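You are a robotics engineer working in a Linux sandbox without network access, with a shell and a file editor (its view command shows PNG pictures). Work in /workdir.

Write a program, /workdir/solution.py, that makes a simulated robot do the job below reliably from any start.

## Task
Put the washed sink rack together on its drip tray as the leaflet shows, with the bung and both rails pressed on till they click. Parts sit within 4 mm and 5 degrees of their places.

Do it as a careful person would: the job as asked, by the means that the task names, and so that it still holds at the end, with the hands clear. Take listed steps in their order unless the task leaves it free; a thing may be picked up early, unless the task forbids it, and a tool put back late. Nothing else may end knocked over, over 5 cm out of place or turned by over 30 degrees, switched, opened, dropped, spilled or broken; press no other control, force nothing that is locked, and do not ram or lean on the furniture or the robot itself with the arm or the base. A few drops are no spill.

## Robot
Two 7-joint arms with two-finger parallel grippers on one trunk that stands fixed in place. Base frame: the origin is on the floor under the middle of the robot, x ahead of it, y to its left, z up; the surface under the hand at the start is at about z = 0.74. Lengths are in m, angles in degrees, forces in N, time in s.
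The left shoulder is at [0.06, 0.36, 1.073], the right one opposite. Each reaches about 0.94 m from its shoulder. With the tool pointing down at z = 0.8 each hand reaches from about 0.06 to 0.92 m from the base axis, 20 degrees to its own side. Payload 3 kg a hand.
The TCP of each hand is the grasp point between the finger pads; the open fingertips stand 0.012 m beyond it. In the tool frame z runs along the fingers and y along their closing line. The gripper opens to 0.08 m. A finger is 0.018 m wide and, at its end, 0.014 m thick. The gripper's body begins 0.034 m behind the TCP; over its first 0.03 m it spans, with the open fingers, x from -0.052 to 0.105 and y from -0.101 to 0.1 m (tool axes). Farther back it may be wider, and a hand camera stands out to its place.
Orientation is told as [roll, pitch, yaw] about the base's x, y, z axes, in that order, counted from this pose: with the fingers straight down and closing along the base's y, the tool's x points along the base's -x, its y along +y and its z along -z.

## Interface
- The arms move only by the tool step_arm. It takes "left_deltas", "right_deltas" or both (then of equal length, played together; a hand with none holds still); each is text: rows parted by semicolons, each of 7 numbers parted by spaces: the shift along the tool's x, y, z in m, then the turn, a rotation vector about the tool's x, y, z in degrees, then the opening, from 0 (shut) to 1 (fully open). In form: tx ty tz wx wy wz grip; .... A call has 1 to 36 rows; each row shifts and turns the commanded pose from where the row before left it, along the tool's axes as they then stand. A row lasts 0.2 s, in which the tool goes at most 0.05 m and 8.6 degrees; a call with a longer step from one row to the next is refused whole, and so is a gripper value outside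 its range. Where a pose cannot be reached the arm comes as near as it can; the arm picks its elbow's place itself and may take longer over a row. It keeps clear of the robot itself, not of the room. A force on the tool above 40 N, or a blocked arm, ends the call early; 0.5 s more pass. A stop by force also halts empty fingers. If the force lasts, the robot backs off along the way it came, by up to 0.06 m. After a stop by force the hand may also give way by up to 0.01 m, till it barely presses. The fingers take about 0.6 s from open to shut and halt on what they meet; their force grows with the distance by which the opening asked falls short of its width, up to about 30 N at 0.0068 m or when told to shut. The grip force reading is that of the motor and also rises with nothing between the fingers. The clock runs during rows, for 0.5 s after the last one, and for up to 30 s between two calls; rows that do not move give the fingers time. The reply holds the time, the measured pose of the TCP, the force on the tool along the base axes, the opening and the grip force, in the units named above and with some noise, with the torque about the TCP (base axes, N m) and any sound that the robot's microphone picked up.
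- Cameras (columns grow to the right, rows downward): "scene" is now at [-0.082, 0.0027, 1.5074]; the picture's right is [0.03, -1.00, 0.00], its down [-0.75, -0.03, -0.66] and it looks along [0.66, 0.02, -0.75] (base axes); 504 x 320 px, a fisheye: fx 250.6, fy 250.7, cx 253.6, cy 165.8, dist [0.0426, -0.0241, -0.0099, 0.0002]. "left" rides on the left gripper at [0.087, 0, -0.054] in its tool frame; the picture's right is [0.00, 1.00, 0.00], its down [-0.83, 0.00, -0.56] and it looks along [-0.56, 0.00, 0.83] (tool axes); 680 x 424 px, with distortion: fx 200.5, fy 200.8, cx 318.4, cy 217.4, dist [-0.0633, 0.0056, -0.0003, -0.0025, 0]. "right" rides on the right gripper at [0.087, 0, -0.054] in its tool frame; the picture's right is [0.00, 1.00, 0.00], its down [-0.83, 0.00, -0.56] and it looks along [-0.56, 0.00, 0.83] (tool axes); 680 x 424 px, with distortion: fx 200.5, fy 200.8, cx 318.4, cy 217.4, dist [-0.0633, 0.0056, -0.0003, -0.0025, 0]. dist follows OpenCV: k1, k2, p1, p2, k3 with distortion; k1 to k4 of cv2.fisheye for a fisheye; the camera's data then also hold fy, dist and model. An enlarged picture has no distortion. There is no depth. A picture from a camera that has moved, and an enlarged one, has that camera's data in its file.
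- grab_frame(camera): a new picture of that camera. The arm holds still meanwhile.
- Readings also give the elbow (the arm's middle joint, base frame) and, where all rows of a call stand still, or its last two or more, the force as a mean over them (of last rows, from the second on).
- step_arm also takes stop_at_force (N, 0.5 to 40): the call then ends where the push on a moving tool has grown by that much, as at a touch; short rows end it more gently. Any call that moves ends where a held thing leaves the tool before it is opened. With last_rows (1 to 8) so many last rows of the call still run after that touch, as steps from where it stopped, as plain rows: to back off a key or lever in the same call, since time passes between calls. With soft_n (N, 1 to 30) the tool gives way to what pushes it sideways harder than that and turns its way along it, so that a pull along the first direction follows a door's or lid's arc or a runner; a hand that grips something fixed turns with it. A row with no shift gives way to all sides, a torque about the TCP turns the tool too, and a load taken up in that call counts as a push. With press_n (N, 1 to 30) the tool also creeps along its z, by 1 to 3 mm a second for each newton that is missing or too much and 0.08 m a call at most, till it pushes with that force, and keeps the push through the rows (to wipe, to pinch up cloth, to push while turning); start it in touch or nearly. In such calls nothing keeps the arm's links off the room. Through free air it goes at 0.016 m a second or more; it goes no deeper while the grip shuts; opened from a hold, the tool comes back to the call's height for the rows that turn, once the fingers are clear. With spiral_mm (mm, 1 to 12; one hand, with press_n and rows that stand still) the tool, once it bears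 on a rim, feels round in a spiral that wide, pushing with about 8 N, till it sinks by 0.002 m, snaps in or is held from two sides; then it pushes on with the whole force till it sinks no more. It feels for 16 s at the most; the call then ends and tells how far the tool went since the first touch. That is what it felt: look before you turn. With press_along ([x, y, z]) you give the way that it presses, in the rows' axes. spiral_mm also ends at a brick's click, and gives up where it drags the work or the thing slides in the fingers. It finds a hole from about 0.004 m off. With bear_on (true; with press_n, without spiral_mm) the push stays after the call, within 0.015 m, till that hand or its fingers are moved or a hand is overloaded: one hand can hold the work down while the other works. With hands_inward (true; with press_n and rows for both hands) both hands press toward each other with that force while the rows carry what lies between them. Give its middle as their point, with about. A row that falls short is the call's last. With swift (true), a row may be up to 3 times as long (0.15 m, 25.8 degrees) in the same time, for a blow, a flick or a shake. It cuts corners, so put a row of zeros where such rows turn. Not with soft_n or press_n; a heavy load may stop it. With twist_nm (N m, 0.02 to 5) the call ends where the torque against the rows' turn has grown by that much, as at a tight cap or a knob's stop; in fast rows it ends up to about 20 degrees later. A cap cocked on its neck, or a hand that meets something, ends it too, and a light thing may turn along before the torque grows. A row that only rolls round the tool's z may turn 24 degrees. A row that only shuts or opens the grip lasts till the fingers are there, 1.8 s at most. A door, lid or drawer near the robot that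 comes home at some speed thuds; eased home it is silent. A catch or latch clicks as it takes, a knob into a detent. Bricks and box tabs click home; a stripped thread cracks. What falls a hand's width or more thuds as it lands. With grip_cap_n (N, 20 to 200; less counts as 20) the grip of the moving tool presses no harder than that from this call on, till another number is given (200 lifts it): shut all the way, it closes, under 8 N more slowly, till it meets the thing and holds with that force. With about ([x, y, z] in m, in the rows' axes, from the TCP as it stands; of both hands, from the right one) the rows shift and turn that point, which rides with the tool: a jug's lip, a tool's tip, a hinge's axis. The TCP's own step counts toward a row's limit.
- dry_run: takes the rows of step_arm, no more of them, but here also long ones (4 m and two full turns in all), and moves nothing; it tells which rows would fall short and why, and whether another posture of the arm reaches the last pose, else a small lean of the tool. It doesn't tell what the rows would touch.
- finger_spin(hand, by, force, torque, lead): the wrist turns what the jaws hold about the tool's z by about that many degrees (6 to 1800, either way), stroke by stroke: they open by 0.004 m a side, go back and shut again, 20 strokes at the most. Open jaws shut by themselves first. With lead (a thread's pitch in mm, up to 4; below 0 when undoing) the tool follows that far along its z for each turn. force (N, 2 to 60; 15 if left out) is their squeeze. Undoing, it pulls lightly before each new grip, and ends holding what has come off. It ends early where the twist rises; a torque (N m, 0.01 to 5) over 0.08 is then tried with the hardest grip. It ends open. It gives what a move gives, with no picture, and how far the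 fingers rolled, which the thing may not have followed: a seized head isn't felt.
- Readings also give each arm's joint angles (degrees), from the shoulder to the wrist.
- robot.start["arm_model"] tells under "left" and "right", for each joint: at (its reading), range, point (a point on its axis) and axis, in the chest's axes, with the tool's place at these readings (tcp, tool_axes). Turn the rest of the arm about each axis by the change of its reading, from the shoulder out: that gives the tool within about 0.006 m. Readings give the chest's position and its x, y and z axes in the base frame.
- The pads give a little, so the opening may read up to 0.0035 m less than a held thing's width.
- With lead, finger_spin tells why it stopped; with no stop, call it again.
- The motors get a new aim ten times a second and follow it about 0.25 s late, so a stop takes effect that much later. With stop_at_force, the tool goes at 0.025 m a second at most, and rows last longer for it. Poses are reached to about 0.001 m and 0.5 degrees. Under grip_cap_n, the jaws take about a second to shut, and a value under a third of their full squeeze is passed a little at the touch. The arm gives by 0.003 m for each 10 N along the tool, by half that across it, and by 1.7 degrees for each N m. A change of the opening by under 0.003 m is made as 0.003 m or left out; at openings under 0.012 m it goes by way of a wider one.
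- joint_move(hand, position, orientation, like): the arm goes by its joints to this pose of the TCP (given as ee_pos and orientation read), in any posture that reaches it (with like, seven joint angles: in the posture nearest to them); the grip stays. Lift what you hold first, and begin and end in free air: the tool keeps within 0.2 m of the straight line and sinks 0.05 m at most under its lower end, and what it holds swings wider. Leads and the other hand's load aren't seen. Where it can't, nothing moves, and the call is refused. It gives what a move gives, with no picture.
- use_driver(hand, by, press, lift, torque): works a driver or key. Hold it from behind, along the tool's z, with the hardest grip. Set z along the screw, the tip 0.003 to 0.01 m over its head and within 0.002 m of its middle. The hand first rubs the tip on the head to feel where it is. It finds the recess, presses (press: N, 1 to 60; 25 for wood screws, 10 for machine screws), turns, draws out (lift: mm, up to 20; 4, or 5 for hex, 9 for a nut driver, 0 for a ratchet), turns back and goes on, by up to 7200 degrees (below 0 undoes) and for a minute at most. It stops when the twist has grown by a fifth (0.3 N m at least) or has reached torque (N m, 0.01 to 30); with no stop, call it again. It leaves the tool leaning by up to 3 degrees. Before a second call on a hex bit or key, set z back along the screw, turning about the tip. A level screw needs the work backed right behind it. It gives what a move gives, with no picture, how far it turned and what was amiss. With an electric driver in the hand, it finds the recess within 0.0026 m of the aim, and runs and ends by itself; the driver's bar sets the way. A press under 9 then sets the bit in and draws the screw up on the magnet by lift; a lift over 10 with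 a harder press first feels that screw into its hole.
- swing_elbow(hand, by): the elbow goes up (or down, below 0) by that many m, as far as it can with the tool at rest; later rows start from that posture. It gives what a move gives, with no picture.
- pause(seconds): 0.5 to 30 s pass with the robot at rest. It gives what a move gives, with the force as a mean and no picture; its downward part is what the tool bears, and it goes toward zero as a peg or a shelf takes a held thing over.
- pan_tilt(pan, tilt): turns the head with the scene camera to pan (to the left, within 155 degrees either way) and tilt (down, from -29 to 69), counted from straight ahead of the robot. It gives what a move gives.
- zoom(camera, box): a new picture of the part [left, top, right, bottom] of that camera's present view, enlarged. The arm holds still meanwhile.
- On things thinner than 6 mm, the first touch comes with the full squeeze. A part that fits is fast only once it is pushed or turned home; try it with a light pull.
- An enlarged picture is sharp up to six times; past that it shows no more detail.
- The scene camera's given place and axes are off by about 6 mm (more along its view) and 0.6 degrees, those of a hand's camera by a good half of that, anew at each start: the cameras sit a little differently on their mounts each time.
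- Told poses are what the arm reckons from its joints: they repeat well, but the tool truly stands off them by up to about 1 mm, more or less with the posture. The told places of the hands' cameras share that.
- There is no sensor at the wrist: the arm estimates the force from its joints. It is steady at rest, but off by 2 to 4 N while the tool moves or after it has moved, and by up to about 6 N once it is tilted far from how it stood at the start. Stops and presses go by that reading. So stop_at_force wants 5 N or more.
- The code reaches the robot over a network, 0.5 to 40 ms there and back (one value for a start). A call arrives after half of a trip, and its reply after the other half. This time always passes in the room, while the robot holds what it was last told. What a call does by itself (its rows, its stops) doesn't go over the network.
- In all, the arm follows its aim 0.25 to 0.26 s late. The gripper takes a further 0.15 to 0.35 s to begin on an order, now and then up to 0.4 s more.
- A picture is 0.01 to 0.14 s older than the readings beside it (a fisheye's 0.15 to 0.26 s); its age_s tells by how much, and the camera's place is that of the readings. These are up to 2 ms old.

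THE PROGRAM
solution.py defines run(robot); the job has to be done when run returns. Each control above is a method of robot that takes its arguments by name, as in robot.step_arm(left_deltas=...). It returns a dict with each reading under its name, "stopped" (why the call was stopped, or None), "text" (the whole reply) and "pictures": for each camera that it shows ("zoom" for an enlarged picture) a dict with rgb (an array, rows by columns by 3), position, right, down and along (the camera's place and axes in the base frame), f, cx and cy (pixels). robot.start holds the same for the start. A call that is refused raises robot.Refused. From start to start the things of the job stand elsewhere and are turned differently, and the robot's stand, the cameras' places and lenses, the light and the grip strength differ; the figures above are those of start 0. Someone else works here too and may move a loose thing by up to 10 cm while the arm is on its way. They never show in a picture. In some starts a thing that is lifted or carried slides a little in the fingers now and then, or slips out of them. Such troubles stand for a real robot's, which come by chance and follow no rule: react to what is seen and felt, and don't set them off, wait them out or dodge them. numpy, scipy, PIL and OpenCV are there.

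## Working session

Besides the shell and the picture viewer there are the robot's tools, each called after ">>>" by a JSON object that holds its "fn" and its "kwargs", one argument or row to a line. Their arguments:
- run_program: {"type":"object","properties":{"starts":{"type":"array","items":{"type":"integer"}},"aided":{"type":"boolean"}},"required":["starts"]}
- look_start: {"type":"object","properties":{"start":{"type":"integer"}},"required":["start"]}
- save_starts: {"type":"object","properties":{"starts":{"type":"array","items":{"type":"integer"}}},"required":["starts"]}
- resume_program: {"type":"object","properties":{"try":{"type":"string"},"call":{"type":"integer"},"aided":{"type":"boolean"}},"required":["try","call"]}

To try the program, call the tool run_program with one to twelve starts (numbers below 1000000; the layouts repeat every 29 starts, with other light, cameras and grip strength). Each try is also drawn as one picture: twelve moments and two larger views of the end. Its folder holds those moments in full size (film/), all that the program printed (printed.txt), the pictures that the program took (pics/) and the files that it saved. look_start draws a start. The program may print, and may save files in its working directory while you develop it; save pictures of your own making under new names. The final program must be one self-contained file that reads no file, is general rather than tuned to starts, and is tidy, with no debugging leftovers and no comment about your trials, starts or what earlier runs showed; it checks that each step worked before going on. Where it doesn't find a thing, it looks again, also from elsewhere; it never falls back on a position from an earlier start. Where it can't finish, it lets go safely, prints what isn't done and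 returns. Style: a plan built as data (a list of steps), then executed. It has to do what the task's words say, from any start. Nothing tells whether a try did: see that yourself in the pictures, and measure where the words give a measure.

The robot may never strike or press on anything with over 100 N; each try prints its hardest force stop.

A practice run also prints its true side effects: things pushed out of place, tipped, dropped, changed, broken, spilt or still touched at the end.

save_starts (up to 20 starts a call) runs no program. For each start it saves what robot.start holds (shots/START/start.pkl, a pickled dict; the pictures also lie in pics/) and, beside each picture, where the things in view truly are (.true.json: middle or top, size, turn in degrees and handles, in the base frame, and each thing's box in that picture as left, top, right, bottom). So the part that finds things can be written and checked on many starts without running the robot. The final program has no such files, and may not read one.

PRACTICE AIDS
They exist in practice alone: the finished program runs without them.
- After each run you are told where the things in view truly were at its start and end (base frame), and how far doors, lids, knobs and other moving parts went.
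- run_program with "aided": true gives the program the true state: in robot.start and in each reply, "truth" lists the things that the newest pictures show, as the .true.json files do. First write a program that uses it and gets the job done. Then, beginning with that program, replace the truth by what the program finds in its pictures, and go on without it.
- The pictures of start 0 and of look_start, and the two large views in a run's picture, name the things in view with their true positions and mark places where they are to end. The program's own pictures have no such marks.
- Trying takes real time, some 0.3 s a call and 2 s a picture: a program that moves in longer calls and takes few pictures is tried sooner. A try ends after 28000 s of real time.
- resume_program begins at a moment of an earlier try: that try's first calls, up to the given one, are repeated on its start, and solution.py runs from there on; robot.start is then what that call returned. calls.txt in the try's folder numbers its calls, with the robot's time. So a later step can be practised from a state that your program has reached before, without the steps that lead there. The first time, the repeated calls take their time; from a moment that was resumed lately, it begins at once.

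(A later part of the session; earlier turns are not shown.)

```bash
cd /workdir; cat src/d_arms.py src/e_planning.py
```

```text
# ----------------------------------------------------------------------------- arms

class Trouble(Exception):
    """Something went wrong that another try may mend."""


def tool_pose(place, yaw, lean=NONE):
    """Fingers down and turned by `yaw`, then leant by a rotation vector."""
    return twist([*place, *lean]) @ spin(Z, yaw) @ DOWN


def camera_pose(shot):
    pose = np.eye(4)
    pose[:3] = np.array([shot["right"], shot["down"], shot["along"], np.multiply(shot["position"], 1000)]).T
    return twist(untwist(pose))


class Arm:
    """One arm, with its gripper and camera."""

    def __init__(self, robot, side):
        self.robot, self.side, self.sign = robot, side, 1 if side == "left" else -1
        self.shoulder = np.array([60, 360 * self.sign, 1073])
        self.read(robot.start)
        self.aim, self.grip, self.easy_joints = self.pose, 80.0, self.joints
        self.lens = robot.start["pictures"][side]
        self.mount = self.told_mount = inv(self.pose) @ camera_pose(self.lens)
        self.zoom, self.table_colour, self.clicks = 1.0, None, 0

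    def read(self, reply):
        reading = {key.partition("_")[2]: value for key, value in reply.items() if key.startswith(self.side)}
        self.pose = shift(*np.multiply(reading["ee_pos"], 1000))
        self.pose[:3, :3] = Rotation.from_euler("xyz", reading["orientation"], degrees=True).as_matrix()
        self.pose = self.pose @ DOWN
        self.opening = reading["opening"] * 1000
        self.force = np.array(reading.get("mean force", reading["force"]))
        self.joints = reading["joint angles"]

    def posture(self, pose):
        """The pose's place, yaw and lean; the yaw is counted as the wrist can reach it."""
        lean = unit(np.cross(-Z, pose[:3, 2])) * np.degrees(np.arccos(np.clip(-pose[2, 2], -1, 1)))
        yaw = heading(twist([0, 0, 0, *-lean]) @ pose @ DOWN)
        middle = self.easy_yaw(pose)
        return np.r_[pose[:3, 3], middle + (yaw - middle + 180) % 360 - 180, lean]

    def easy_yaw(self, pose):
        way = pose[:3, 3] - self.shoulder
        return np.degrees(np.arctan2(way[1], way[0])) - 45 * self.sign

    def reach_to_spare(self, pose):
        """How much farther the arm could stretch, or the wrist turn or bend outward."""
        way = pose[:3, 3] - 207 * pose[:3, 2] - self.shoulder
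        along, outward = way @ pose[:3, 2], unit(way[:2]) @ pose[:2, 2]
        stretch = np.hypot(along, norm(way - along * pose[:3, 2]) - 88)
        return min(717 - stretch, 150 - abs(self.posture(pose)[3] - self.easy_yaw(pose)), 300 * (0.8 - outward))

    def line(self, start, end, pace=30.0):
        """Poses from `start` to `end`, at most `pace` apart, that begin and end gently."""
        a, b = self.posture(start), self.posture(end)
        count = max(norm((b - a)[:3]) / pace, norm((b - a)[3:]) / min(7.0, pace / 2), 1e-3)
        steps = np.ones(int(np.ceil(count)))
        if len(steps) > 1:
            steps = np.r_[0.3, steps, 0.3]
        postures = a + np.outer(np.cumsum(steps) / steps.sum(), b - a)
        return [tool_pose(row[:3], row[3], row[4:]) for row in postures]

    def follow(self, poses, **options):
        """Steps through the poses; gives the last reply."""
        for first in range(0, len(poses), 36):
            chain = [self.aim, *poses[first:first + 36]]
            steps = [untwist(inv(a) @ b) for a, b in zip(chain, chain[1:])]
            rows = [(*step[:3] / 1000, *step[3:], self.grip / 80) for step in steps]
            deltas = ";".join(" ".join(f"{value:.6f}" for value in row) for row in rows)
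            reply = self.robot.step_arm(**{self.side + "_deltas": deltas}, **options)
            self.read(reply)
            self.aim = chain[-1]
            with open("track.txt", "a") as o: o.write(f"{_calls[0]} {self.side} {(self.aim - chain[0])[:3, 3]} {(self.pose - self.aim)[:3, 3]} {untwist(self.pose @ inv(self.aim))[3:]} {self.opening:.1f} {self.force} {options} {bool(reply['stopped'])}\n")  #dev
            self.clicks += bool(re.search(r"heard:.*(snap|click)", reply["text"]))
            if reply["stopped"]:
                self.aim = self.pose
                row = re.search(r"stopped in row (\d+).*on the row's line", reply["text"])
                if row:
                    start, step = chain[int(row[1]) - 1], steps[int(row[1]) - 1]
                    share = untwist(inv(start) @ self.pose)[:3] @ step[:3] / max(step[:3] @ step[:3], 1e-6)
                    self.aim = start @ twist(step * min(share, 1))
                break
        return reply

    @property
    def miss(self):
        """How far the tool is from its aim; a turn counts by what it does to a part's end."""
        six = untwist(inv(self.pose) @ self.aim)
        return max(norm(six[:3]), 1.6 * norm(six[3:]))

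    def go(self, *targets, pace=30.0):
        """Moves through free air, by way of all the targets."""
        poses = [self.aim]
        for target in targets:
            poses += self.line(poses[-1], target, pace)
        self.glide(poses[1:])
        self.trim(2.0)

    def glide(self, poses):
        reply = self.follow(poses + poses[-1:] * 2)
        if reply["stopped"]:
            raise Trouble(f"the {self.side} arm was stopped: {reply['stopped']}")

    def trim(self, within):
        """Makes up for what the arm falls short of its aim, unless something is in the way."""
        for _ in range(2):
            if self.miss > within and norm(self.force) < 8:
                target, self.aim = self.aim, self.pose
                self.glide(self.line(self.aim, target))
        if self.miss > 2.5:
            self.aim = self.pose
            raise Trouble(f"the {self.side} arm does not get where it should")

    @property
    def wound_up(self):
        """The shoulder's first and third joints can turn against each other toward their ends."""
        return min(abs(self.joints[0]), abs(self.joints[2])) > 80

    def unwind(self):
        """Takes an easy posture for the tool's pose; there has to be free air all round."""
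        orientation = Rotation.from_matrix((self.aim @ DOWN)[:3, :3]).as_euler("xyz", degrees=True)
        self.read(self.robot.joint_move(hand=self.side, position=(self.aim[:3, 3] / 1000).tolist(),
                                        orientation=orientation.tolist(), like=self.easy_joints))
        note("UNWOUND", self.side, self.joints, untwist(inv(self.pose) @ self.aim))  #dev
        self.aim = self.pose

    def feel(self, target, force, pace):
        """Moves toward the target until something pushes back with this force; tells whether it did."""
        return bool(self.follow(self.line(self.aim, target, pace), stop_at_force=force)["stopped"])

    def feel_round(self):
        """Presses down lightly and feels round in a spiral until the load sinks."""
        self.follow([self.aim] * 2, press_n=10, spiral_mm=5, press_along=[float(value) for value in -self.aim[2, :3]])
        self.aim = self.pose

    def wipe(self, target, force):
        """Creeps down until it presses with this force, and keeps pressing on the way to the target."""
        self.follow([self.aim] * 9 + self.line(self.aim, target, 3), press_n=force)
        self.aim = self.pose

        self.grip = float(np.clip(opening, 0, 80))
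        self.follow([self.aim] * 3)

    def look(self, points=None):
        """An enlarged picture that shows these points, or else a wide one."""
        box = [95, 20, 545, 300]
        if points is not None:
            local = moved(inv(self.pose @ self.mount), points)
            flat = np.clip(local[:, :2] / np.maximum(local[:, 2:], 5), -1.3, 1.3)
            square = (flat ** 2).sum(1, keepdims=True)
            flat *= 1 + self.lens["dist"][0] * square + self.lens["dist"][1] * square ** 2
            pixels = np.clip(flat * self.lens["f"] + (self.lens["cx"], self.lens["cy"]), 0, (680, 424))
            half = np.clip(((np.ptp(pixels, axis=0) + 20) / (680, 424)).max(), 1 / 6, 0.75) * np.array([340, 212])
            # If not all the points fit in, those behind the fingers are left out.
            middle = np.minimum((pixels.min(0) + pixels.max(0)) / 2, (680, pixels[:, 1].min() - 10 + half[1]))
            middle = np.clip(middle, half, (680, 424) - half)
            box = [int(value) for value in (*middle - half, *middle + half)]
        shot = self.robot.zoom(camera=self.side, box=box)["pictures"]["zoom"]
        return Picture(shot, self)

    def view(self, target, distance, yaw, lean=0.0):
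        """The tool's pose, leaning forward by `lean`, that has `target` amid a wide picture."""
        pose = spin(Z, yaw) @ spin(Y, -lean) @ DOWN
        middle = self.mount[:3, 3] + distance * unit(Z - 0.33 * X)
        return shift(*np.subtract(target, moved(pose, middle))) @ pose

    def over(self, spot, yaw):
        """The tool's pose, within reach, for a wide picture of the table round `spot`."""
        pose = self.view((*spot[:2], TABLE), 270, yaw)
        inward = shift(*10 * unit((self.shoulder - spot) * (1, 1, 0)))
        for _ in range(25):
            if self.reach_to_spare(pose) < 10:
                pose = inward @ pose
        return pose

# ------------------------------------------------------------------------- planning

@dataclass(eq=False)
class Grip:
    """The tool's pose on a part: as it comes, and as it stands once the pads have lined the part up."""
    coming: np.ndarray
    holding: np.ndarray
    width: float
    play: float
    cost: float

    @property
    def opening(self):
        return self.width + 2 * self.play


def grips_round(spot, width, play, cost, yaws=(0, 180), pitches=(0,), rolls=(0,), depths=(0,), sides=(np.eye(4),),
                round_bar=False):
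    """Grips from these sides of a part, with `spot` between the pads, `depth` nearer to the fingertips than the TCP."""
    for side, yaw, pitch, roll, depth in itertools.product(sides, yaws, pitches, rolls, depths):
        upright = shift(*spot) @ side @ spin(Z, yaw) @ spin(Y, pitch)
        coming, holding = (upright @ spin(X, angle) @ DOWN @ shift(z=-depth) for angle in (roll, roll * round_bar))
        effort = abs(pitch) / 15 + abs(roll) / (30 if round_bar else 4) + (depth - depths[0]) / 8
        yield Grip(coming, holding, width, play, cost + effort)


def grips_on(kind):
    pitches = (0, 8, -8, 16, -16, 24, -24, 32, -32)
    if kind == "bung":
        yield from grips_round((0, 0, 18), 26, 4, 0, range(0, 360, 10), pitches[:5], (0, 6, -6), (4.5, 7))
    if kind == "end":
        for x in np.arange(-65, 66, 13):
            yield from grips_round((x, 0, 42), 24, 3, (x / 30) ** 2, pitches=pitches, rolls=(0, 4, -4),
                                   depths=(-6, 0, 3, 6))
    if kind == "rod":
        for x, yaw in itertools.product((30, 40, 60, 80), (0, 180)):
            yield from grips_round((x if yaw else -x, 0, 0), 10, 3.5, (x - 30) / 10, (yaw,), pitches[:3],
                                   range(-32, 33, 4), (0, 4, 6, 8), round_bar=True)
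    if kind == "rail":
        for x, play in itertools.product(np.arange(-40, 41, 10), (4, 2.5)):
            yield from grips_round((x, 0, 7), 24, play, (x / 25) ** 2 + 4 - play, pitches=pitches[:5],
                                   rolls=(0, 4, -4, 8, -8), depths=(7, 9, 11))
    if kind == "hoop":
        for x in (0, 10, -10, 20, -20):
            yield from grips_round((x, 0, 65), 6, 5, (x / 15) ** 2, pitches=pitches, depths=(-4, 0, 3, 6))
    if kind == "holder":
        for x in (0, 10, -10, 20, -20):
            yield from grips_round((x, 0, 83), 50, 5, (x / 15) ** 2, pitches=pitches, depths=(-6, 0, 4, 8))
        for x in (33.5, -33.5):
            yield from grips_round((x, 0, 83), 3, 6, 0.5, (90, 270), pitches, depths=(-3, 0, 4))
    if kind == "divider":
        for x in (0, 10, -10, 20, -20):
            yield from grips_round((x, 0, 100), 3, 6, (x / 15) ** 2, pitches=pitches, depths=(0, 3))


def side_grips_on(kind):
    """Grips for a part that has tipped over; they leave room for the other hand to take it in the usual way."""
    pitches, long_sides, short_sides = (0, 15, -15, 30, -30), *([spin(axis, 90), spin(axis, -90)] for axis in (X, Y))
    if kind == "bung":
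        all_round = [spin(Z, turn) @ spin(Y, 90) for turn in range(0, 360, 15)]
        yield from grips_round((0, 0, -1), 17.7, 4, 0, pitches=pitches[:3], depths=(3, 6), sides=all_round)
        yield from grips_round((0, 0, 14), 26, 3, 0.5, pitches=pitches, depths=(3, 6), sides=all_round)
        yield from grips_round((0, 0, 4), 17.7, 4, 0, range(0, 360, 15), pitches[:3], depths=(7.5, 9), sides=[DOWN])
    if kind in ("end", "rail"):
        # Held near its tip, the heavy end would swing down in the fingers.
        height, tips = (END_HEIGHT, ()) if kind == "end" else (RAIL_HEIGHT, (80, -80))
        for x in (52, -52, 65, -65, 39, -39, *tips):
            yield from grips_round((x, 0, height / 2), height, 3, (x / 70) ** 4, pitches=pitches, rolls=(0, 6, -6),
                                   depths=(3, 9, 15), sides=long_sides)
    if kind == "hoop":
        for x, z in itertools.product((39, -39), (10, 25, 40)):
            yield from grips_round((x, 0, z), 6, 3, 0, (90, 270), pitches[:3], depths=(5, 8, 9), sides=long_sides)
    if kind == "holder":
        for way, z in itertools.product((0, 1), (25, 45)):
            yield from grips_round((0, 14 - 28 * way, z), 70, 4, 0, (90, 270), pitches, sides=[long_sides[1 - way]])
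            yield from grips_round((22 - 44 * way, 0, z), 50, 5, 0, pitches=pitches, sides=[short_sides[way]])
    if kind == "divider":
        for way, z in itertools.product((0, 1), (20, 45)):
            yield from grips_round((0, 17 - 34 * way, z), 3, 6, 0, (90, 270), pitches, (0, 9, -9, 18, -18), (4,),
                                   [long_sides[1 - way]])
            yield from grips_round((26 - 52 * way, 0, z), 3, 5, 0, pitches=pitches, sides=[short_sides[way]])


GRIPS, SIDE_GRIPS = ({kind: sorted(grips(kind), key=lambda grip: grip.cost) for kind in SHAPES}
                     for grips in (grips_on, side_grips_on))

# Where a part goes from hand to hand.
MEETING_POINT = (650, 0, 980)

# How far ahead of the robot a hand gets at a part from all sides.
EASY_REACH = 680


def room_round(boxes, pose, things):
    """The least gap between each box at `pose` and the table or any of the things."""
    middles, halves = (boxes[:, :3] + boxes[:, 3:]) / 2, (boxes[:, 3:] - boxes[:, :3]) / 2
    gaps = moved(pose, middles)[:, 2] - halves @ np.abs(pose[2, :3]) - TABLE
    low, high, back = boxes[:, :3].min(0) - 20, boxes[:, 3:].max(0) + 20, inv(pose)
    for thing in things:
        corners = moved(back @ thing.pose, thing.shape.corners)
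        if (corners.min(0) < high).all() and (corners.max(0) > low).all():
            points = moved(back @ thing.pose, thing.shape.cloud)
            points = points[((points > low) & (points < high)).all(1)]
            if len(points):
                gaps = np.minimum(gaps, box_gaps(points, boxes).min(0))
    return np.minimum(gaps, 20)


def hand_room(tool, opening, things, part):
    """The room that the hand has to spare; only its fingers may come near `part`."""
    body = room_round(HAND_BODY, tool, [*things, part]) - (2, 3, 10, 4, 4, 4)
    return min(body.min(), room_round(finger_boxes(opening), tool, things).min())


def stance_cost(arm, tool, opening, things, part, limit):
    """What speaks against the hand standing there: too far a reach, too little room. Infinite from `limit` on."""
    if tool[2, 2] > 0.05:
        return np.inf
    cost = 0
    for rise in (0, 30):
        reach = arm.reach_to_spare(shift(z=rise) @ tool)
        cost = max(cost, 2 * np.exp(-reach / 8) if reach > 0 else np.inf)
        if cost >= limit:
            return np.inf
    for_reach = cost
    for back in (0, 20):
        room = hand_room(tool @ shift(z=-back), opening, things, part)
        cost = max(cost, for_reach + 8 * np.exp(-room / 1.5) if room > -1 else np.inf)
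        if cost >= limit:
            return np.inf
    return cost


def taking_cost(arm, part, things, grip, limit):
    return stance_cost(arm, part.pose @ grip.coming, grip.opening, things, part, limit)


def meeting(giver, first, taker, second):
    """The part's pose in the air at which it best goes from the first grip to the second, and the reach to spare."""
    across = Rotation.align_vectors([giver.sign * Y], [(second.coming - first.holding)[:3, 2]])[0]
    level, offers = twist([0, 0, 0, *across.as_rotvec(degrees=True)]), [(-np.inf, None)]
    for yaw, turn in itertools.product((0, 25, -25), range(0, 360, 15)):
        pose = shift(*MEETING_POINT) @ spin(Z, yaw) @ spin(Y, turn) @ level
        tools = {giver: pose @ first.holding, taker: pose @ second.coming}
        if all(tool[2, 2] < 0.05 and tool[0, 2] > -0.1 for tool in tools.values()):
            offers.append((min(arm.reach_to_spare(tool) for arm, tool in tools.items()) - abs(yaw), pose))
    return max(offers, key=lambda offer: offer[0])[::-1]


def meeting_cost(giver, first, taker, second, limit):
    """What speaks against a part going from the first grip to the second in the air."""
    giving, taking = (np.r_[HAND_BODY, finger_boxes(opening)] for opening in (first.width + 4, second.opening))
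    between = inv(first.holding) @ second.coming
    gaps = np.maximum(box_pair_gaps(giving, taking, between), box_pair_gaps(taking, giving, inv(between)).T)
    gaps[len(HAND_BODY):, len(HAND_BODY):] += 6
    cost = 8 * np.exp((8 - gaps.min()) / 4)
    return cost + 4 * np.exp(-meeting(giver, first, taker, second)[1] / 20) if cost < min(limit, 8) else np.inf


def way_out(part, things):
    """The short level move that leaves a part the most room, and rather brings it into easy reach."""
    taken, outline = np.concatenate([thing.cloud for thing in things]), part.cloud[:, :2]
    taken = KDTree(taken[taken[:, 2] > part.cloud[:, 2].min() + 2, :2])

    def gain(way):
        room = sum(min(taken.query(outline + share * way[:2])[0].min(), 40) for share in (0.3, 0.6, 1))
        return room - (part.middle[0] + way[0] - EASY_REACH) ** 2 / 400

    return max((length * spin(Z, turn)[:3, 0] for turn in range(0, 360, 30) for length in (25, 50)), key=gain)


def best_grip(arm, kind, seats, things, limit, taking):
    """The cheapest way under `limit` to take a part, at the cost that `taking` tells, to a seat: cost, grip, seat."""
    best, tried = (limit, None, None), {}

    def best_seat(grip):
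        """Grips that hold the part alike are judged once."""
        key = grip.holding.tobytes()
        if key not in tried:
            tried[key] = best[0] - grip.cost, None
            for seat in sorted(seats, key=lambda seat: (seat @ grip.holding)[2, 2]):
                tool = seat @ grip.holding
                cost = np.degrees(np.arccos(np.clip(-tool[2, 2], -1, 1))) / 40
                if cost < tried[key][0]:
                    cost += stance_cost(arm, tool, grip.width + 3, things, Thing(kind, seat), tried[key][0] - cost)
                    tried[key] = min(tried[key], (cost, seat), key=lambda entry: entry[0])
        return tried[key]

    for grip in GRIPS[kind]:
        allowed = best[0] - grip.cost - tried.get(grip.holding.tobytes(), (0,))[0]
        if allowed > 0.02:
            cost = taking(grip, allowed)
            if cost < allowed:
                setting, seat = best_seat(grip)
                if seat is not None and grip.cost + cost + setting < best[0]:
                    best = grip.cost + cost + setting, grip, seat
    return best
```

```bash
cd /workdir; cat src/f_scene.py; cat dev/x_droptest.py
```

```text
# ---------------------------------------------------------------------------- scene

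WORKTOP = ((490, 990), (-560, 720))
BEHIND_WORKTOP = ((880, 1150), (-300, 500))
TALLEST = TABLE + 125

# A part may slide down this far in the fingers.
SAG = 15

# Target, distance, yaw and lean of each arm's looks over the table.
SURVEY = {
    "right": [((730, 70, TABLE), 290, 25, 10), ((760, 20, TABLE), 270, 85, 12), ((760, -290, TABLE), 300, 75, 0),
              ((740, -240, TABLE), 330, 0, 0), ((760, -220, TABLE), 300, -60, 0), ((700, 50, TABLE), 300, -35, 6)],
    "left": [((760, 130, TABLE), 290, -25, 8), ((700, 140, TABLE), 300, 45, 6), ((760, 450, TABLE), 330, 0, 0),
             ((770, 230, TABLE), 280, -85, 5)]}

# What is to be found on the table, the most striking things first.
STOCK = ("leaflet", "holder", "end", "end", "divider", "bung", "block", "rail", "rail", "rest")

# How each kind rests on the table, and the turns about the vertical at which to look for it.
STANCES = {"rod": shift(z=ROD_RADIUS), "hoop": shift(z=3) @ spin(X, 90), "leaflet": spin(Y, 25)}
TURNS = {"tray": range(0, 360, 2), "leaflet": range(-32, 33, 4), "holder": range(0, 180, 8),
         "end": range(0, 360, 4), "divider": range(0, 180, 8), "rail": range(0, 180, 4), "bung": [0],
         "block": range(0, 180, 6), "rest": range(0, 180, 3), "rod": range(0, 180, 2), "hoop": range(0, 360, 6)}

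# The parts that a support carries at first, and where.
CARRIED = {"block": ("hoop", [shift(0, way * BLOCK_PITCH / 2, 4) for way in (1, -1)]),
           "rest": ("rod", [shift(i * REST_PITCH, 0, 19) @ spin(Z, 90) for i in range(-3, 4)])}


def search(kind, pictures, known, area=WORKTOP):
    """A thing of this kind that is not yet known, or None."""
    spread, count, rounds, least = 3 * FLAT, 4, 4, 0.38
    if kind == "tray":
        spread, count, rounds, least = np.array([4, 4, 5, 0.4, 0.4, 2]), 5, 1, 0.5
    if kind == "leaflet":
        spread, area = np.array([4, 6, 0, 0, 2, 2]), BEHIND_WORKTOP
    stance, ruled_out = shift(z=TABLE) @ STANCES.get(kind, np.eye(4)), list(known)
    for _ in range(rounds):
        offers, poses = [], likely_poses(kind, pictures, area, stance, TURNS[kind], count, ruled_out)
        for pose in poses + [pose @ flip for pose in poses for flip in SHAPES[kind].flips if flip[2, 2] > 0]:
            found = fit([Thing(kind, pose)], pictures, spread, known)
            thing = Thing(kind, found.move @ pose)
            offers.append((found.support + colour_share(thing, pictures, known) / 2, found, thing))
        if not offers:
            break
        score, found, thing = max(offers, key=lambda offer: offer[0])
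        note("search", kind, thing.pose[:3, 3], round(heading(thing.pose)), round(score, 2), round(found.support, 2), found.count)  #dev
        if found.support > least and score > 0.75 and found.count > 60:
            return thing
        ruled_out.append(thing)
    return None


def search_near(lost, pictures, known):
    """Where a thing that was pushed has got to, or None."""
    kind, area, offers = lost.kind, [(value - 160, value + 160) for value in lost.middle[:2]], []
    stance = shift(z=TABLE) @ STANCES.get(kind, np.eye(4))
    for pose in [lost.pose, *likely_poses(kind, pictures, area, stance, TURNS[kind], 3, known)]:
        thing = Thing(kind, pose)
        found = fit([thing], pictures, 3 * FLAT, known, shift(*thing.middle))
        thing.pose = found.move @ pose
        share = colour_share(thing, pictures, known)
        note("  offer", kind, untwist(thing.pose), found.support, share, found.count)  #dev
        if found.support > 0.42 and share > 0.5 and found.count > 60:
            offers.append((found.support + share / 2, thing))
    return right_way_round(max(offers, key=lambda offer: offer[0])[1], pictures, known) if offers else None


def search_fallen(guess, pictures, scatters, known):
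    """The best match for a part that came to rest at or round the guessed pose, whichever way up, and its score."""
    kind, shape = guess.kind, guess.shape
    poses, scores = fallen_poses(guess, pictures, scatters, known)
    fits = [fit([Thing(kind, pose)], pictures, np.array([1, 1, 0.5, 0.5, 0.5, 1]), known,
                shift(*moved(pose, shape.middle))) for pose in poses]
    # Highlights draw more edges on steel than the model has, so its scores run higher and its fits tell little.
    if shape.colour == "steel":
        scores -= 0.3 if kind == "rod" else 0.15
    else:
        scores += [(found.support - 0.3) * found.count / max(1, *(other.count for other in fits)) / 2 for found in fits]
    pose = fits[scores.argmax()].move @ poses[scores.argmax()]
    note("  fallen", kind, moved(pose, shape.middle), pose[2, :3], np.round(100 * scores), fits[scores.argmax()].support)  #dev
    if kind == "rod":
        pose = pose @ spin(X, np.degrees(np.arctan2(-pose[2, 1], pose[2, 2])))
    if kind == "rail" and pose[2, 2] < 0:
        pose = pose @ spin(X, 180, shape.middle)
    return right_way_round(Thing(kind, pose), pictures, known), scores.max()


def parking(arm):
    return tool_pose((480, 470 * arm.sign, 1020), 0)


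def without_rods(group):
    """The outlines of shiny rods are too faint to locate a group by."""
    return [thing for thing in group if thing.kind != "rod"]


@dataclass
class Load:
    """A part in a hand.

    `hold` is its pose in the tool's frame. It goes from `origin` to `goal`, or after a mishap to `refuge`.
    """
    arm: Arm
    part: Thing
    grip: Grip
    hold: np.ndarray
    first_hold: np.ndarray
    origin: np.ndarray
    goal: np.ndarray
    refuge: np.ndarray

    @property
    def pose(self):
        return self.arm.pose @ self.hold

    @property
    def firm(self):
        return max(self.grip.width - 3.5, 1.2) < self.arm.opening < self.grip.width + 2.5

    def tool_for(self, pose):
        return pose @ inv(self.hold)

    def slide(self, depth):
        """The shift, in the tool's frame, of a part that slides this far down between the pads."""
        return shift(*depth * unit(-self.arm.pose[2, :3] * (1, 0, 1)))

    def sag(self, depth):
        """The move to where the part is if it has slid this far since it was gripped."""
        return self.arm.pose @ self.slide(depth) @ self.first_hold @ inv(self.pose)

    def height_over(self, pose):
        return (self.pose - pose)[2, 3]

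    def landing(self):
        """Where the part most likely comes down if it slips out here."""
        near = [pose for pose in (self.origin, self.goal) if norm((pose - self.pose)[:2, 3]) < 25]
        return near[0] if near else shift(z=-self.height_over(self.origin)) @ self.pose


class Workplace:
    """The arms, what they know of the table, and how they get about over it."""

    def __init__(self, robot):
        self.arms = {side: Arm(robot, side) for side in ("right", "left")}
        self.things, self.placed = [], {}
        self.dropped, self.confirmed = set(), []
        self.active = self.load = None

    def loose(self, *kinds):
        return [thing for thing in self.things if thing.kind in kinds and thing not in self.placed.values()]

    def without(self, *left_out):
        return [thing for thing in self.things if thing not in left_out]

    def with_riders(self, thing):
        """The thing and all that moves with it."""
        if thing.kind == "tray":
            return list(self.placed.values())
        kind, slots = CARRIED.get(thing.kind, (None, []))
        return [thing] + [part for part in self.loose(kind)
                          if any(norm((thing.pose @ slot - part.pose)[:3, 3]) < 12 for slot in slots)]

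    def support_of(self, part):
        return next((thing for thing in self.loose(*CARRIED) if part in self.with_riders(thing)), None)

    def room_at(self, tool, opening):
        """The room round the hand and its load, even if that sags."""
        if not self.load:
            return room_round(np.r_[HAND_BODY, finger_boxes(opening)], tool, self.things).min()
        others, load = self.without(self.load.part), self.load
        return min(room_round(np.r_[HAND_BODY, finger_boxes(load.grip.width)], tool, others).min(),
                   *(room_round(load.part.shape.boxes, shift(z=-sag) @ tool @ load.hold, others).min()
                     for sag in (0, SAG)))

    def travel(self, arm, target):
        """Up, across and down: an empty hand over everything, a load no higher than needed."""
        lowest = max(arm.aim[2, 3], target[2, 3])
        if not self.load and norm((target - arm.aim)[:2, 3]) > 40:
            lowest = max(lowest, TALLEST + 15)
        for top in lowest + np.arange(0, 250, 8):
            start, end = (shift(z=top - pose[2, 3]) @ pose for pose in (arm.aim, target))
            if all(self.room_at(tool, arm.grip) > 6 for tool in [start, *arm.line(start, end, 14)]):
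                break
        arm.go(start, end, target, pace=25 if self.load else 40)

    def park(self, arm):
        self.travel(arm, parking(arm))

    def other(self, arm):
        return self.arms["left" if arm.side == "right" else "right"]

    def use(self, arm):
        """Gets the other arm out of the way, and both out of awkward postures."""
        if self.active is not arm:
            self.park(self.other(arm))
            self.active = arm
        for each in self.arms.values():
            if each.wound_up:
                self.park(each)
                each.unwind()

    def look_from(self, arm, pose, points=None):
        self.use(arm)
        arm.grip = 80.0
        self.travel(arm, pose)
        return arm.look(points)

    def look_all_over(self, arm, nearer=0):
        return [self.look_from(arm, shift(-nearer, nearer * arm.sign / 2) @ arm.view(*view))
                for view in SURVEY[arm.side]]

    def meet_tray(self, arm):
        """Looks over the table until the tray is found and has served to true the arm's camera."""
        for nearer in (0, 40, 80):
            pictures = self.look_all_over(arm, nearer)
            arm.table_colour = table_colour(pictures)
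            for picture in pictures:
                arm.mount, arm.zoom = arm.told_mount, 1.0
                tray = search("tray", [picture], [])
                if tray:
                    tray.pose = shift(z=TABLE - tray.pose[2, 3]) @ upright_at(tray.pose)
                    if any(calibrate(arm, tray, pictures) < 1.5 for _ in range(4)):
                        note("calibrated", arm.side, tray.pose[:3, 3], heading(tray.pose), untwist(inv(arm.told_mount) @ arm.mount), arm.zoom)  #dev
                        return tray, pictures
        raise Trouble("the tray is not to be seen")

    def survey(self):
        pictures = []
        for arm in self.arms.values():
            tray, seen = self.meet_tray(arm)
            pictures += seen
        self.things, self.placed = [tray], {"tray": tray}
        missed = [kind for kind in STOCK if not self.add(search(kind, pictures, self.things))]
        for kind in missed:
            self.add(self.find(kind, self.things))

    def add(self, thing):
        """Takes note of a thing that was found, and of the parts that it carries."""
        if thing:
            kind, slots = CARRIED.get(thing.kind, (None, []))
            self.things += [thing] + [Thing(kind, thing.pose @ slot) for slot in slots]
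        return thing

    def find(self, kind, known):
        """Looks all over for a thing, from new places; gives it or None."""
        for nearer, arm in itertools.product((30, 70), self.arms.values()):
            thing = search(kind, self.look_all_over(arm, nearer), known)
            if thing and thing.shape.colour == "steel":
                thing = self.pin_down(thing, known)
            if thing:
                return thing
        return None

    def look_round(self, spot, turns, reach=None):
        """Pictures of the spot from several sides: wide ones, or enlarged to show this far round it."""
        arm = self.arms["left" if spot[1] > 60 else "right"]
        shown = spot + reach * np.array([X, -X, Y, -Y]) if reach else None
        return [self.look_from(arm, arm.over(spot, arm.easy_yaw(shift(*spot)) + turn * arm.sign), shown)
                for turn in turns]

    def find_pushed(self, lost, known):
        pictures = self.look_round(lost.middle, (45, -40))
        thing = search_near(lost, pictures, known)
        return thing or search_near(lost, pictures + self.look_round(lost.middle, (95, 5)), known)

    def look_closely(self, thing):
        return self.look_round(thing.middle, (-50, 20, 90), thing.shape.radius + 25)

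    def pin_down(self, rough, known):
        """A part that was roughly seen, well located in enlarged pictures; None if they don't bear it out."""
        pictures = self.look_closely(rough)
        thing, score = search_fallen(rough, pictures, (3, 5, 8, 12), known)
        show(pictures[-1], known + [thing])  #dev
        return thing if score > 0.42 else None

    def find_fallen(self, lost, known):
        """Looks for a part that may lie any way up; a hoop may also have dropped back into its holes."""
        if lost.kind == "hoop":
            found = fit([lost], self.look_closely(lost), 0.7 * FREE, known, shift(*lost.middle))
            note("  back", found.support, found.count)  #dev
            if found.support > 0.61 and found.count > 150:
                return Thing(lost.kind, found.move @ lost.pose)
        pictures, ruled_out = self.look_round(lost.middle, (95, 45, -40)), []
        self.follow_rack(pictures, self.placed["tray"].middle, play=2)
        for _ in range(3):
            rough, _ = search_fallen(lost, pictures, np.geomspace(25, 110, 14), known + ruled_out)
            show(pictures[-1], known + [rough])  #dev
            thing = self.pin_down(rough, known)
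            if thing:
                return thing
            ruled_out.append(rough)
        return None

    def find_again(self, lost):
        """Looks for a thing that is not where it was thought to be: round that place, then all over."""
        note("LOST", lost.kind, lost.pose[:3, 3])  #dev
        group = self.with_riders(lost)
        known = self.without(*group)
        thing = None if lost in self.dropped else self.find_pushed(lost, known)
        if not thing and GRIPS[lost.kind]:
            thing = self.find_fallen(lost, known)
        thing = thing or self.find(lost.kind, known)
        if not thing:
            self.things.remove(lost)
            return
        if norm(thing.middle - lost.middle) < 5:
            self.confirmed.append(lost)
        self.move(group, thing.pose @ inv(lost.pose))

    @staticmethod
    def move(group, move):
        for thing in group:
            thing.pose = move @ thing.pose

    def nothing_moved(self, picture):
        """Checks the things in a wide picture, and finds again those that are gone."""
        gone = []
        for thing in [self.placed["tray"], *self.loose(*STOCK[1:])]:
            shown = picture.inside(picture.pixels(thing.corners)).mean()
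            if shown >= 0.25 and thing not in self.confirmed:
                group = self.with_riders(thing)
                found = fit(without_rods(group), [picture], np.array([2, 2, 0.4, 0, 0, 0.8]), self.things)
                note("  sees", thing.kind, shown, untwist(inv(thing.pose) @ found.move @ thing.pose)[[0, 1, 5]], found.support, found.count, colour_share(thing, [picture], self.things))  #dev
                if found.count > 50 and found.support < 0.34:
                    gone.append(thing)
                elif found.count > 150 and found.support > 0.5 and shown == 1:
                    self.move(group, shift(z=-found.move[2, 3]) @ found.move)
        show(picture, self.things)  #dev
        for thing in gone:
            self.find_again(thing)
        return not gone

    def follow_rack(self, pictures, spot, play=1.0):
        """The tray lies loose, so the rack may have slid a little."""
        rack = list(self.placed.values())
        self.move(rack, shift(z=TABLE - rack[0].pose[2, 3]))
        found = best_fit(without_rods(rack), pictures, near_and_far(play, play, 0.4, 0, 0, play / 4), self.things,
                         shift(*spot), margin=0.01)
        note("rack", moved(found.move, spot) - spot, heading(found.move), (found.move @ rack[0].pose)[:2, 3], found.support, found.count)  #dev
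        if found.support > 0.45 and found.count > 60:
            self.move(rack, found.move)

# ---- drops on purpose, to try the recovery
import random
_armed, _job = [], []
_glide = Arm.glide
def _drop_glide(arm, poses):
    job = _job[0] if _job else None
    if _armed and job.load and job.load.part.kind == _armed[0][0] and norm((poses[-1] - arm.aim)[:2, 3]) > 40:
        k = max(2, int(_armed.pop()[1] * len(poses)))
        arm.follow(poses[:k])
        if job.load.part.kind in TILT:
            part = job.load.pose; up = shift(z=TILT[job.load.part.kind][1]); sgn = 1 if k % 2 else -1
            tilted = up @ part @ spin(X, sgn * TILT[job.load.part.kind][0], job.load.part.shape.middle) @ inv(job.load.hold)
            _glide(arm, arm.line(arm.aim, up @ arm.aim) + arm.line(up @ arm.aim, tilted)); poses, k = [arm.aim], 0
        arm.grip = job.load.grip.width + 6
        arm.follow([arm.aim] * 4); arm.set_grip(0)
        raise Trouble('let fall on purpose')
    _glide(arm, poses)
Arm.glide = _drop_glide
_do = Job.do
def _drop_do(job, step):
    _job[:] = [job]; _armed.clear()
    if step.name in DROPS: _armed.append((step.kind, random.Random(int(job.things[0].pose[0, 3] * 7) + len(job.placed) + SALT).uniform(0.0, 0.9)))
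    try: _do(job, step)
    except Trouble as t:
        print('GAVE UP', t)
        if step.name == 'holder': raise
        if job.load: job.free_hand()
Job.do = _drop_do
_free = Job.free_hand
def _free_dump(job):
    _free(job); _dump(job, len([n for n in job.placed if n != 'tray']))
Job.free_hand = _free_dump
TILT = {}
```

```bash
cd /workdir; cat dev/off.py; ls runs | tail -20; ls runs/060_start265 | head -80; grep -n "slide\|in hand\|take\|TROUBLE\|gripped" runs/060_start265/notes.txt | sed -n 1,80p | cut -c1-200
```

```text
import sys,glob,json,time,pickle
sys.path.insert(0,"/workdir/dev"); from build import source; exec(source(True))
np.set_printoptions(precision=2,suppress=True,linewidth=170)
def truth(s):
    T={}
    for c in ('scene','right','left'):
        for t in json.load(open(f'/workdir/shots/{s}/pics/000_{c}.true.json'))['things']: T[(t['name'],tuple(t['centre']))]=t
    K={'rack end':'end','rack rod':'rod','plate hoop':'hoop','chopstick holder':'holder','cross divider':'divider','drain bung':'bung','clamp rail':'rail'}
    return [Thing(K[t['name']],shift(t['centre'][0]*1000,t['centre'][1]*1000,{'rack rod':759,'plate hoop':744}.get(t['name'],740))@spin(Z,t['yaw']+90*(-1 if t['name']=='rack rod' else 1))) for t in T.values()]
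def survey_data(run):
    s=int(run.split('start')[1])
    class R: start=pickle.load(open(f'/workdir/shots/{s}/start.pkl','rb'))
    arms={h:Arm(R,h) for h in('left','right')}; pics={h:[] for h in arms}
    for (h,p0,p1),fn in zip(pickle.load(open(f'/workdir/runs/{run}/log.pkl','rb')),sorted(glob.glob(f'/workdir/runs/{run}/pics/*zoom.png'))):
        j=json.load(open(fn[:-4]+'.json')); j['rgb']=cv2.imread(fn)[:,:,::-1]; arms[h].pose=p0; pics[h].append(Picture(j,arms[h]))
    return s,arms,pics
def overlay(pic,things,scale=1):
    im=np.clip(pic.rgb,0,255).astype(np.uint8)[:,:,::-1].copy()
    if scale!=1: im=cv2.resize(im,None,fx=scale,fy=scale,interpolation=cv2.INTER_CUBIC)
    for t in things:
        P,_,_=model_edges(t,pic,things)
        for u,v in (pic.pixels(P)+.5)*scale-.5: cv2.circle(im,(int(u*8),int(v*8)),5,(0,255,0),-1,cv2.LINE_AA,3)
    return cv2.rotate(im,cv2.ROTATE_180)
def sheet(fn,ims,cols):
    H,W=ims[0].shape[:2]; M=np.zeros((-(-len(ims)//cols)*H,cols*W,3),np.uint8)
    for k,i in enumerate(ims): M[k//cols*H:k//cols*H+i.shape[0],k%cols*W:k%cols*W+i.shape[1]]=i[:H,:W]
    cv2.imwrite(fn,M)
def note(*a): print(*a)
def show(*a): pass
_calls=[0]
class _A: pass
def pic_name(run,n):
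    ps=sorted(int(f[-7:-4]) for f in glob.glob(f'/workdir/runs/{run}/p_*.pkl')); zs=zooms(run)
    return zs[-len(ps):][ps.index(n)][:-4]
def load_pic(run,n,arm=None):
    d=pickle.load(open(f'/workdir/runs/{run}/p_{n:03d}.pkl','rb')); fn=pic_name(run,n)
    if arm is None: arm=_A(); vars(arm).update(d)
    else: arm.pose,arm.opening=d['pose'],d['opening']
    j=json.load(open(fn+'.json')); j['rgb']=cv2.imread(fn+'.png')[:,:,::-1]; return Picture(j,arm)
def load_things(run,n,tag=''): return [Thing(k,p) for k,p in pickle.load(open(f'/workdir/runs/{run}/t_{n:03d}{tag}.pkl','rb'))]
def survey_of(run):
    if run.startswith('012'): return survey_data(run)
    s=int(run.split('start')[1]); ns=sorted(int(f[-7:-4]) for f in glob.glob(f'/workdir/runs/{run}/p_*.pkl'))[:10]
    arms={}; pics={'right':[],'left':[]}
    for n in ns:
        d=pickle.load(open(f'/workdir/runs/{run}/p_{n:03d}.pkl','rb')); h=d['side']
        if h not in arms: arms[h]=_A(); vars(arms[h]).update(d); arms[h].mount=d['told_mount']; arms[h].zoom=1.0
        pics[h].append(load_pic(run,n,arms[h]))
    return s,arms,pics
def raw_pic(fn,arm):
    j=json.load(open(fn[:-4]+'.json')); j['rgb']=cv2.imread(fn)[:,:,::-1]
    arm.pose=camera_pose(j)@inv(arm.told_mount); return Picture(j,arm)
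def raw_arms(s):
    class R: start=pickle.load(open(f'/workdir/shots/{s}/start.pkl','rb'))
    return {h:Arm(R,h) for h in('right','left')}
def zooms(run): return sorted(glob.glob(f'/workdir/runs/{run}/pics/*_zoom.png'),key=lambda f:int(f.split('/')[-1].split('_')[0]))
047_start24
048_start25
048_start26
048_start27
048_start28
048_start5127
058_start20035
058_start217
058_start245
058_start25
058_start292
058_start300045
059_start245
060_start1001
060_start228
060_start265
060_start276
060_start284
060_start5127
061_start228
calls.txt
film
film.png
notes.txt
o_025.jpg
o_027.jpg
o_028.jpg
o_034.jpg
o_034h.jpg
o_044.jpg
o_046.jpg
o_048.jpg
o_049.jpg
o_064.jpg
o_070.jpg
o_072.jpg
o_074.jpg
o_075.jpg
o_081.jpg
o_081h.jpg
o_090.jpg
o_093.jpg
o_095.jpg
o_096.jpg
o_112.jpg
o_118.jpg
o_121.jpg
o_123.jpg
o_124.jpg
o_130h.jpg
o_143.jpg
o_145.jpg
o_146.jpg
o_152.jpg
o_152h.jpg
o_161.jpg
o_163.jpg
o_165.jpg
o_166.jpg
o_172.jpg
o_172h.jpg
o_180.jpg
o_182.jpg
o_185.jpg
o_186.jpg
o_201.jpg
o_207.jpg
o_209.jpg
o_211.jpg
o_212.jpg
o_218.jpg
o_218h.jpg
o_227.jpg
o_230.jpg
o_232.jpg
o_233.jpg
o_244.jpg
o_250.jpg
o_252.jpg
o_254.jpg
o_255.jpg
o_261.jpg
o_261h.jpg
o_270.jpg
o_273.jpg
o_275.jpg
o_276.jpg
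o_286.jpg
o_292.jpg
o_294.jpg
o_296.jpg
o_297.jpg
o_303.jpg
o_303h.jpg
o_312.jpg
o_314.jpg
o_316.jpg
o_317.jpg
o_324.jpg
o_324h.jpg
16:22 take bung right 0.2 [-0.  -0.  22.5] [80. -0.  0.  0.] [89.8  0.  -0.   0. ]
32:28 before take [-0.5  0.   0.1  0.  -0.   0. ] 0.86 100
33:31 gripped 25.0 [-0.1 -0.  -0.3 -0.2  0.1  0.3] [-1.1 -0.6  0.2]
34:34 in hand [-0.   0.2 -0.  -0.1 -0.3  0. ] 0.77 55
43:44 take end right 1.3 [-12.2   0.   36.1] [-6.7 -0.9 -7.9  0. ] [ 0.2  0.  -8.   0. ]
53:49 before take [-0.7  0.3  0.3  0.  -0.   0. ] 0.92 253
54:52 gripped 23.8 [ 0.5  0.3  0.7 -0.2  0.  -0.1] [-0.1 -0.4  0.1]
62:70 take end right 1.3 [-12.2   0.   36.1] [-6.8 -0.7 -8.   0. ] [ 0.2  0.  -8.   0. ]
70:75 before take [-0.7  0.1  0.1 -0.  -0.  -0. ] 0.91 254
71:78 gripped 23.9 [ 0.2  0.4 -0.1 -0.4 -0.1  0.3] [0.2 0.8 1.9]
72:81 in hand [-0.4  0.1 -0.5  0.1 -0.3  0. ] 0.89 163
80:90 take end right 2.2 [11.3  0.  36.2] [179.8  -0.1 -16.    0. ] [180.1   0.  -16.    0. ]
91:96 before take [-0.1  0.3  0.4 -0.  -0.   0.1] 0.83 265
92:99 gripped 23.8 [-0.  -0.5 -1.1 -0.2 -0.2  0. ] [-0.9 -0.   1.8]
100:118 take end right 2.2 [11.3  0.  36.2] [179.1  -0.2 -16.    0. ] [180.2   0.1 -16.    0. ]
109:124 before take [-0.6  0.6  0.4  0.   0.  -0. ] 0.88 265
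110:127 gripped 23.9 [-0.9 -0.8 -1.4 -0.5  0.1  0.3] [0.1 1.1 1.2]
111:130 in hand [ 0.4  0.1 -0.1  0.2  0.3 -0.1] 0.89 136
113:137 take end left 0.1 [-0.  0. 36.] [ 0.2  0.  -0.   0. ] [ 0.2  0.  -0.   0. ]
120:146 before take [ 0.8 -0.4  0.3  0.   0.  -0. ] 0.93 242
121:149 gripped 23.8 [ 0.1  0.6 -0.4 -0.1 -0.1  0.1] [ 0.2 -1.1  1.7]
122:152 in hand [ 0.4  0.5 -0.4  0.3  0.1  0.3] 0.92 108
130:161 take rod left 0.8 [30.  0.  0.] [-80.3  -0.    0.    0. ] [-90.   0. -16.   0.]
137:166   slide [-0.   0.2 -0. ]
138:166 before take [ 0.4  0.1  0.  -0.  -0.   0. ] 0.79 125
139:169 gripped 8.8 [ 0.  -0.6 -0.1 -0.2 -0.1  0. ] [-0.5 -0.1  1.1]
140:172   slide [-0. -0. -0.]
141:172 in hand [ 0.5  0.5 -0.  -0.   0.   0.3] 0.93 65
148:180 take rod left 2.2 [30. -0.  6.] [-80.3  -0.    0.    0. ] [-89.8   0.2 -40.    0. ]
156:186   slide [-0.1  0.4 -0. ]
157:186 before take [ 0.6 -0.6  0.  -0.  -0.   0. ] 0.68 144
158:189 gripped 9.0 [ 0.8 -0.3  0.5  0.2 -0.2 -0.2] [-0.2 -0.5 -0.2]
164:207 take rod left 6.0 [29.   3.8  7. ] [-81.8   5.9 -27.4   0. ] [-91.4   7.6 -36.    0. ]
170:212   slide [ 0. -0.  0.]
171:212 before take [-0.1  3.4 -0.1 -0.   0.   0.1] 0.57 123
172:215 gripped 9.0 [ 0.9 -0.   0.3  0.2 -0.2 -0.5] [1.4 0.  2.7]
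173:218   slide [  0.  -20.8   0.1]
174:218 in hand [-21.7   1.3  -2.5   0.1  -0.   -0.1] 0.52 64
181:228 take rod left 2.5 [30.   1.1  7.9] [-90.5   0.3 -16.    0. ] [-89.9   0.  -32.    0. ]
186:233   slide [ 0. -0. -0.]
187:233 before take [ 5.8 -8.  -0.8  0.  -0.1  0.5] 0.61 168
188:236 gripped 0.0 [-0.5  0.   0.2 -0.3  0.1  0.3] [-0.6 -1.3  1. ]
194:250 take rod left 9.1 [61.   3.3  7.2] [-89.7   5.2 -23.9   0. ] [-88.7  -7.6 -32.    0. ]
199:255   slide [-0.   0.6  0.1]
200:255 before take [ 0.7  1.3 -0.1 -0.1 -0.  -0.5] 0.56 173
201:258 gripped 9.1 [-0.5  0.1  0.5 -0.2 -0.1  0.2] [-0.6 -0.1  0.9]
202:261   slide [-0.  19.8 -0.1]
203:261 in hand [18.3  0.9 -2.6 -0.   0.1 -0.1] 0.64 66
210:271 take rod left 2.0 [30. -0.  6.] [-87.4  -0.9  -8.    0. ] [-90.1  -0.1 -40.    0. ]
215:276   slide [ -0.3 -20.2   0.4]
216:276 before take [-20.7  -8.4  -1.    0.1   0.5  -3.3] 0.49 135
217:278 gripped 16.6 [  0.6   2.6 -10.2  -0.3  -0.2  -0.2] [ 0.2 -1.2  2.3]
225:292 take rod left 5.1 [-29.5  -1.9   3.5] [-92.6  -6.7 -27.6   0. ] [-93.7   7.1  -4.2   0. ]
229:297   slide [-0.2 -2.3  0.5]
230:297 before take [ 0.7  4.3  0.5 -0.1  0.  -0.2] 0.6 140
231:300 gripped 9.4 [ 0.7  0.6  0.2  0.  -0.1 -0.7] [1.  0.4 3.4]
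232:303   slide [ -0.1 -19.8  -0.1]
233:303 in hand [-20.4   1.2  -2.5   0.2   0.   -0.2] 0.46 66
240:312 take rod left 2.3 [30. -0.  8.] [-80.3  -0.    0.    0. ] [-91.5  -0.8 -32.    0. ]
247:317   slide [-0.   0.2 -0. ]
248:317 before take [ 0.3 -0.4  0.  -0.  -0.   0. ] 0.76 144
249:320 gripped 8.8 [-0.1  1.4  0.9  0.  -0.2  0.2] [ 0.3 -0.6  1. ]
250:324   slide [0.  0.8 0. ]
251:324 in hand [ 1.5  0.5 -0.  -0.2  0.   0.4] 0.91 65
258:333 take rod left 2.2 [30. -0.  4.] [-81.2  -0.    0.    0. ] [-91.6  -1.1 -40.    0. ]
265:338   slide [-0.   0.2 -0. ]
266:338 before take [ 0.4 -0.1  0.  -0.  -0.   0. ] 0.76 128
267:341 gripped 8.8 [-0.3  2.1  0.3  0.2  0.1  0.2] [-0.2 -1.   1. ]
268:344   slide [-0.  -0.2 -0. ]
269:344 in hand [ 0.1  0.4 -0.  -0.1  0.   0.4] 0.82 65
276:353 take rod left 2.4 [30. -0.  4.] [-81.6  -0.    0.    0. ] [-91.6  -1.1 -40.    0. ]
283:358   slide [-0.1  0.4 -0. ]
284:358 before take [ 0.7 -0.2  0.   0.  -0.  -0. ] 0.79 133
285:361 gripped 8.8 [-1.   0.4  1.3  0.2  0.   0.1] [ 1.5 -1.1  1. ]
291:380 take rod left 2.2 [30. -0.  8.] [-86.5 -15.3  -0.9   0. ] [-91.3  -0.7 -32.    0. ]
300:385   slide [ 0. -0.  0.]
301:385 before take [-0.   2.5 -0.  -0.   0.   0.1] 0.8 171
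302:388 gripped 8.7 [-0.8 -0.1 -0.2 -0.2 -0.2 -0.1] [ 0.3 -0.2  2.2]
303:391   slide [0.  0.4 0. ]
304:391 in hand [ 0.8  0.5 -0.  -0.3  0.   0.5] 0.86 67
```

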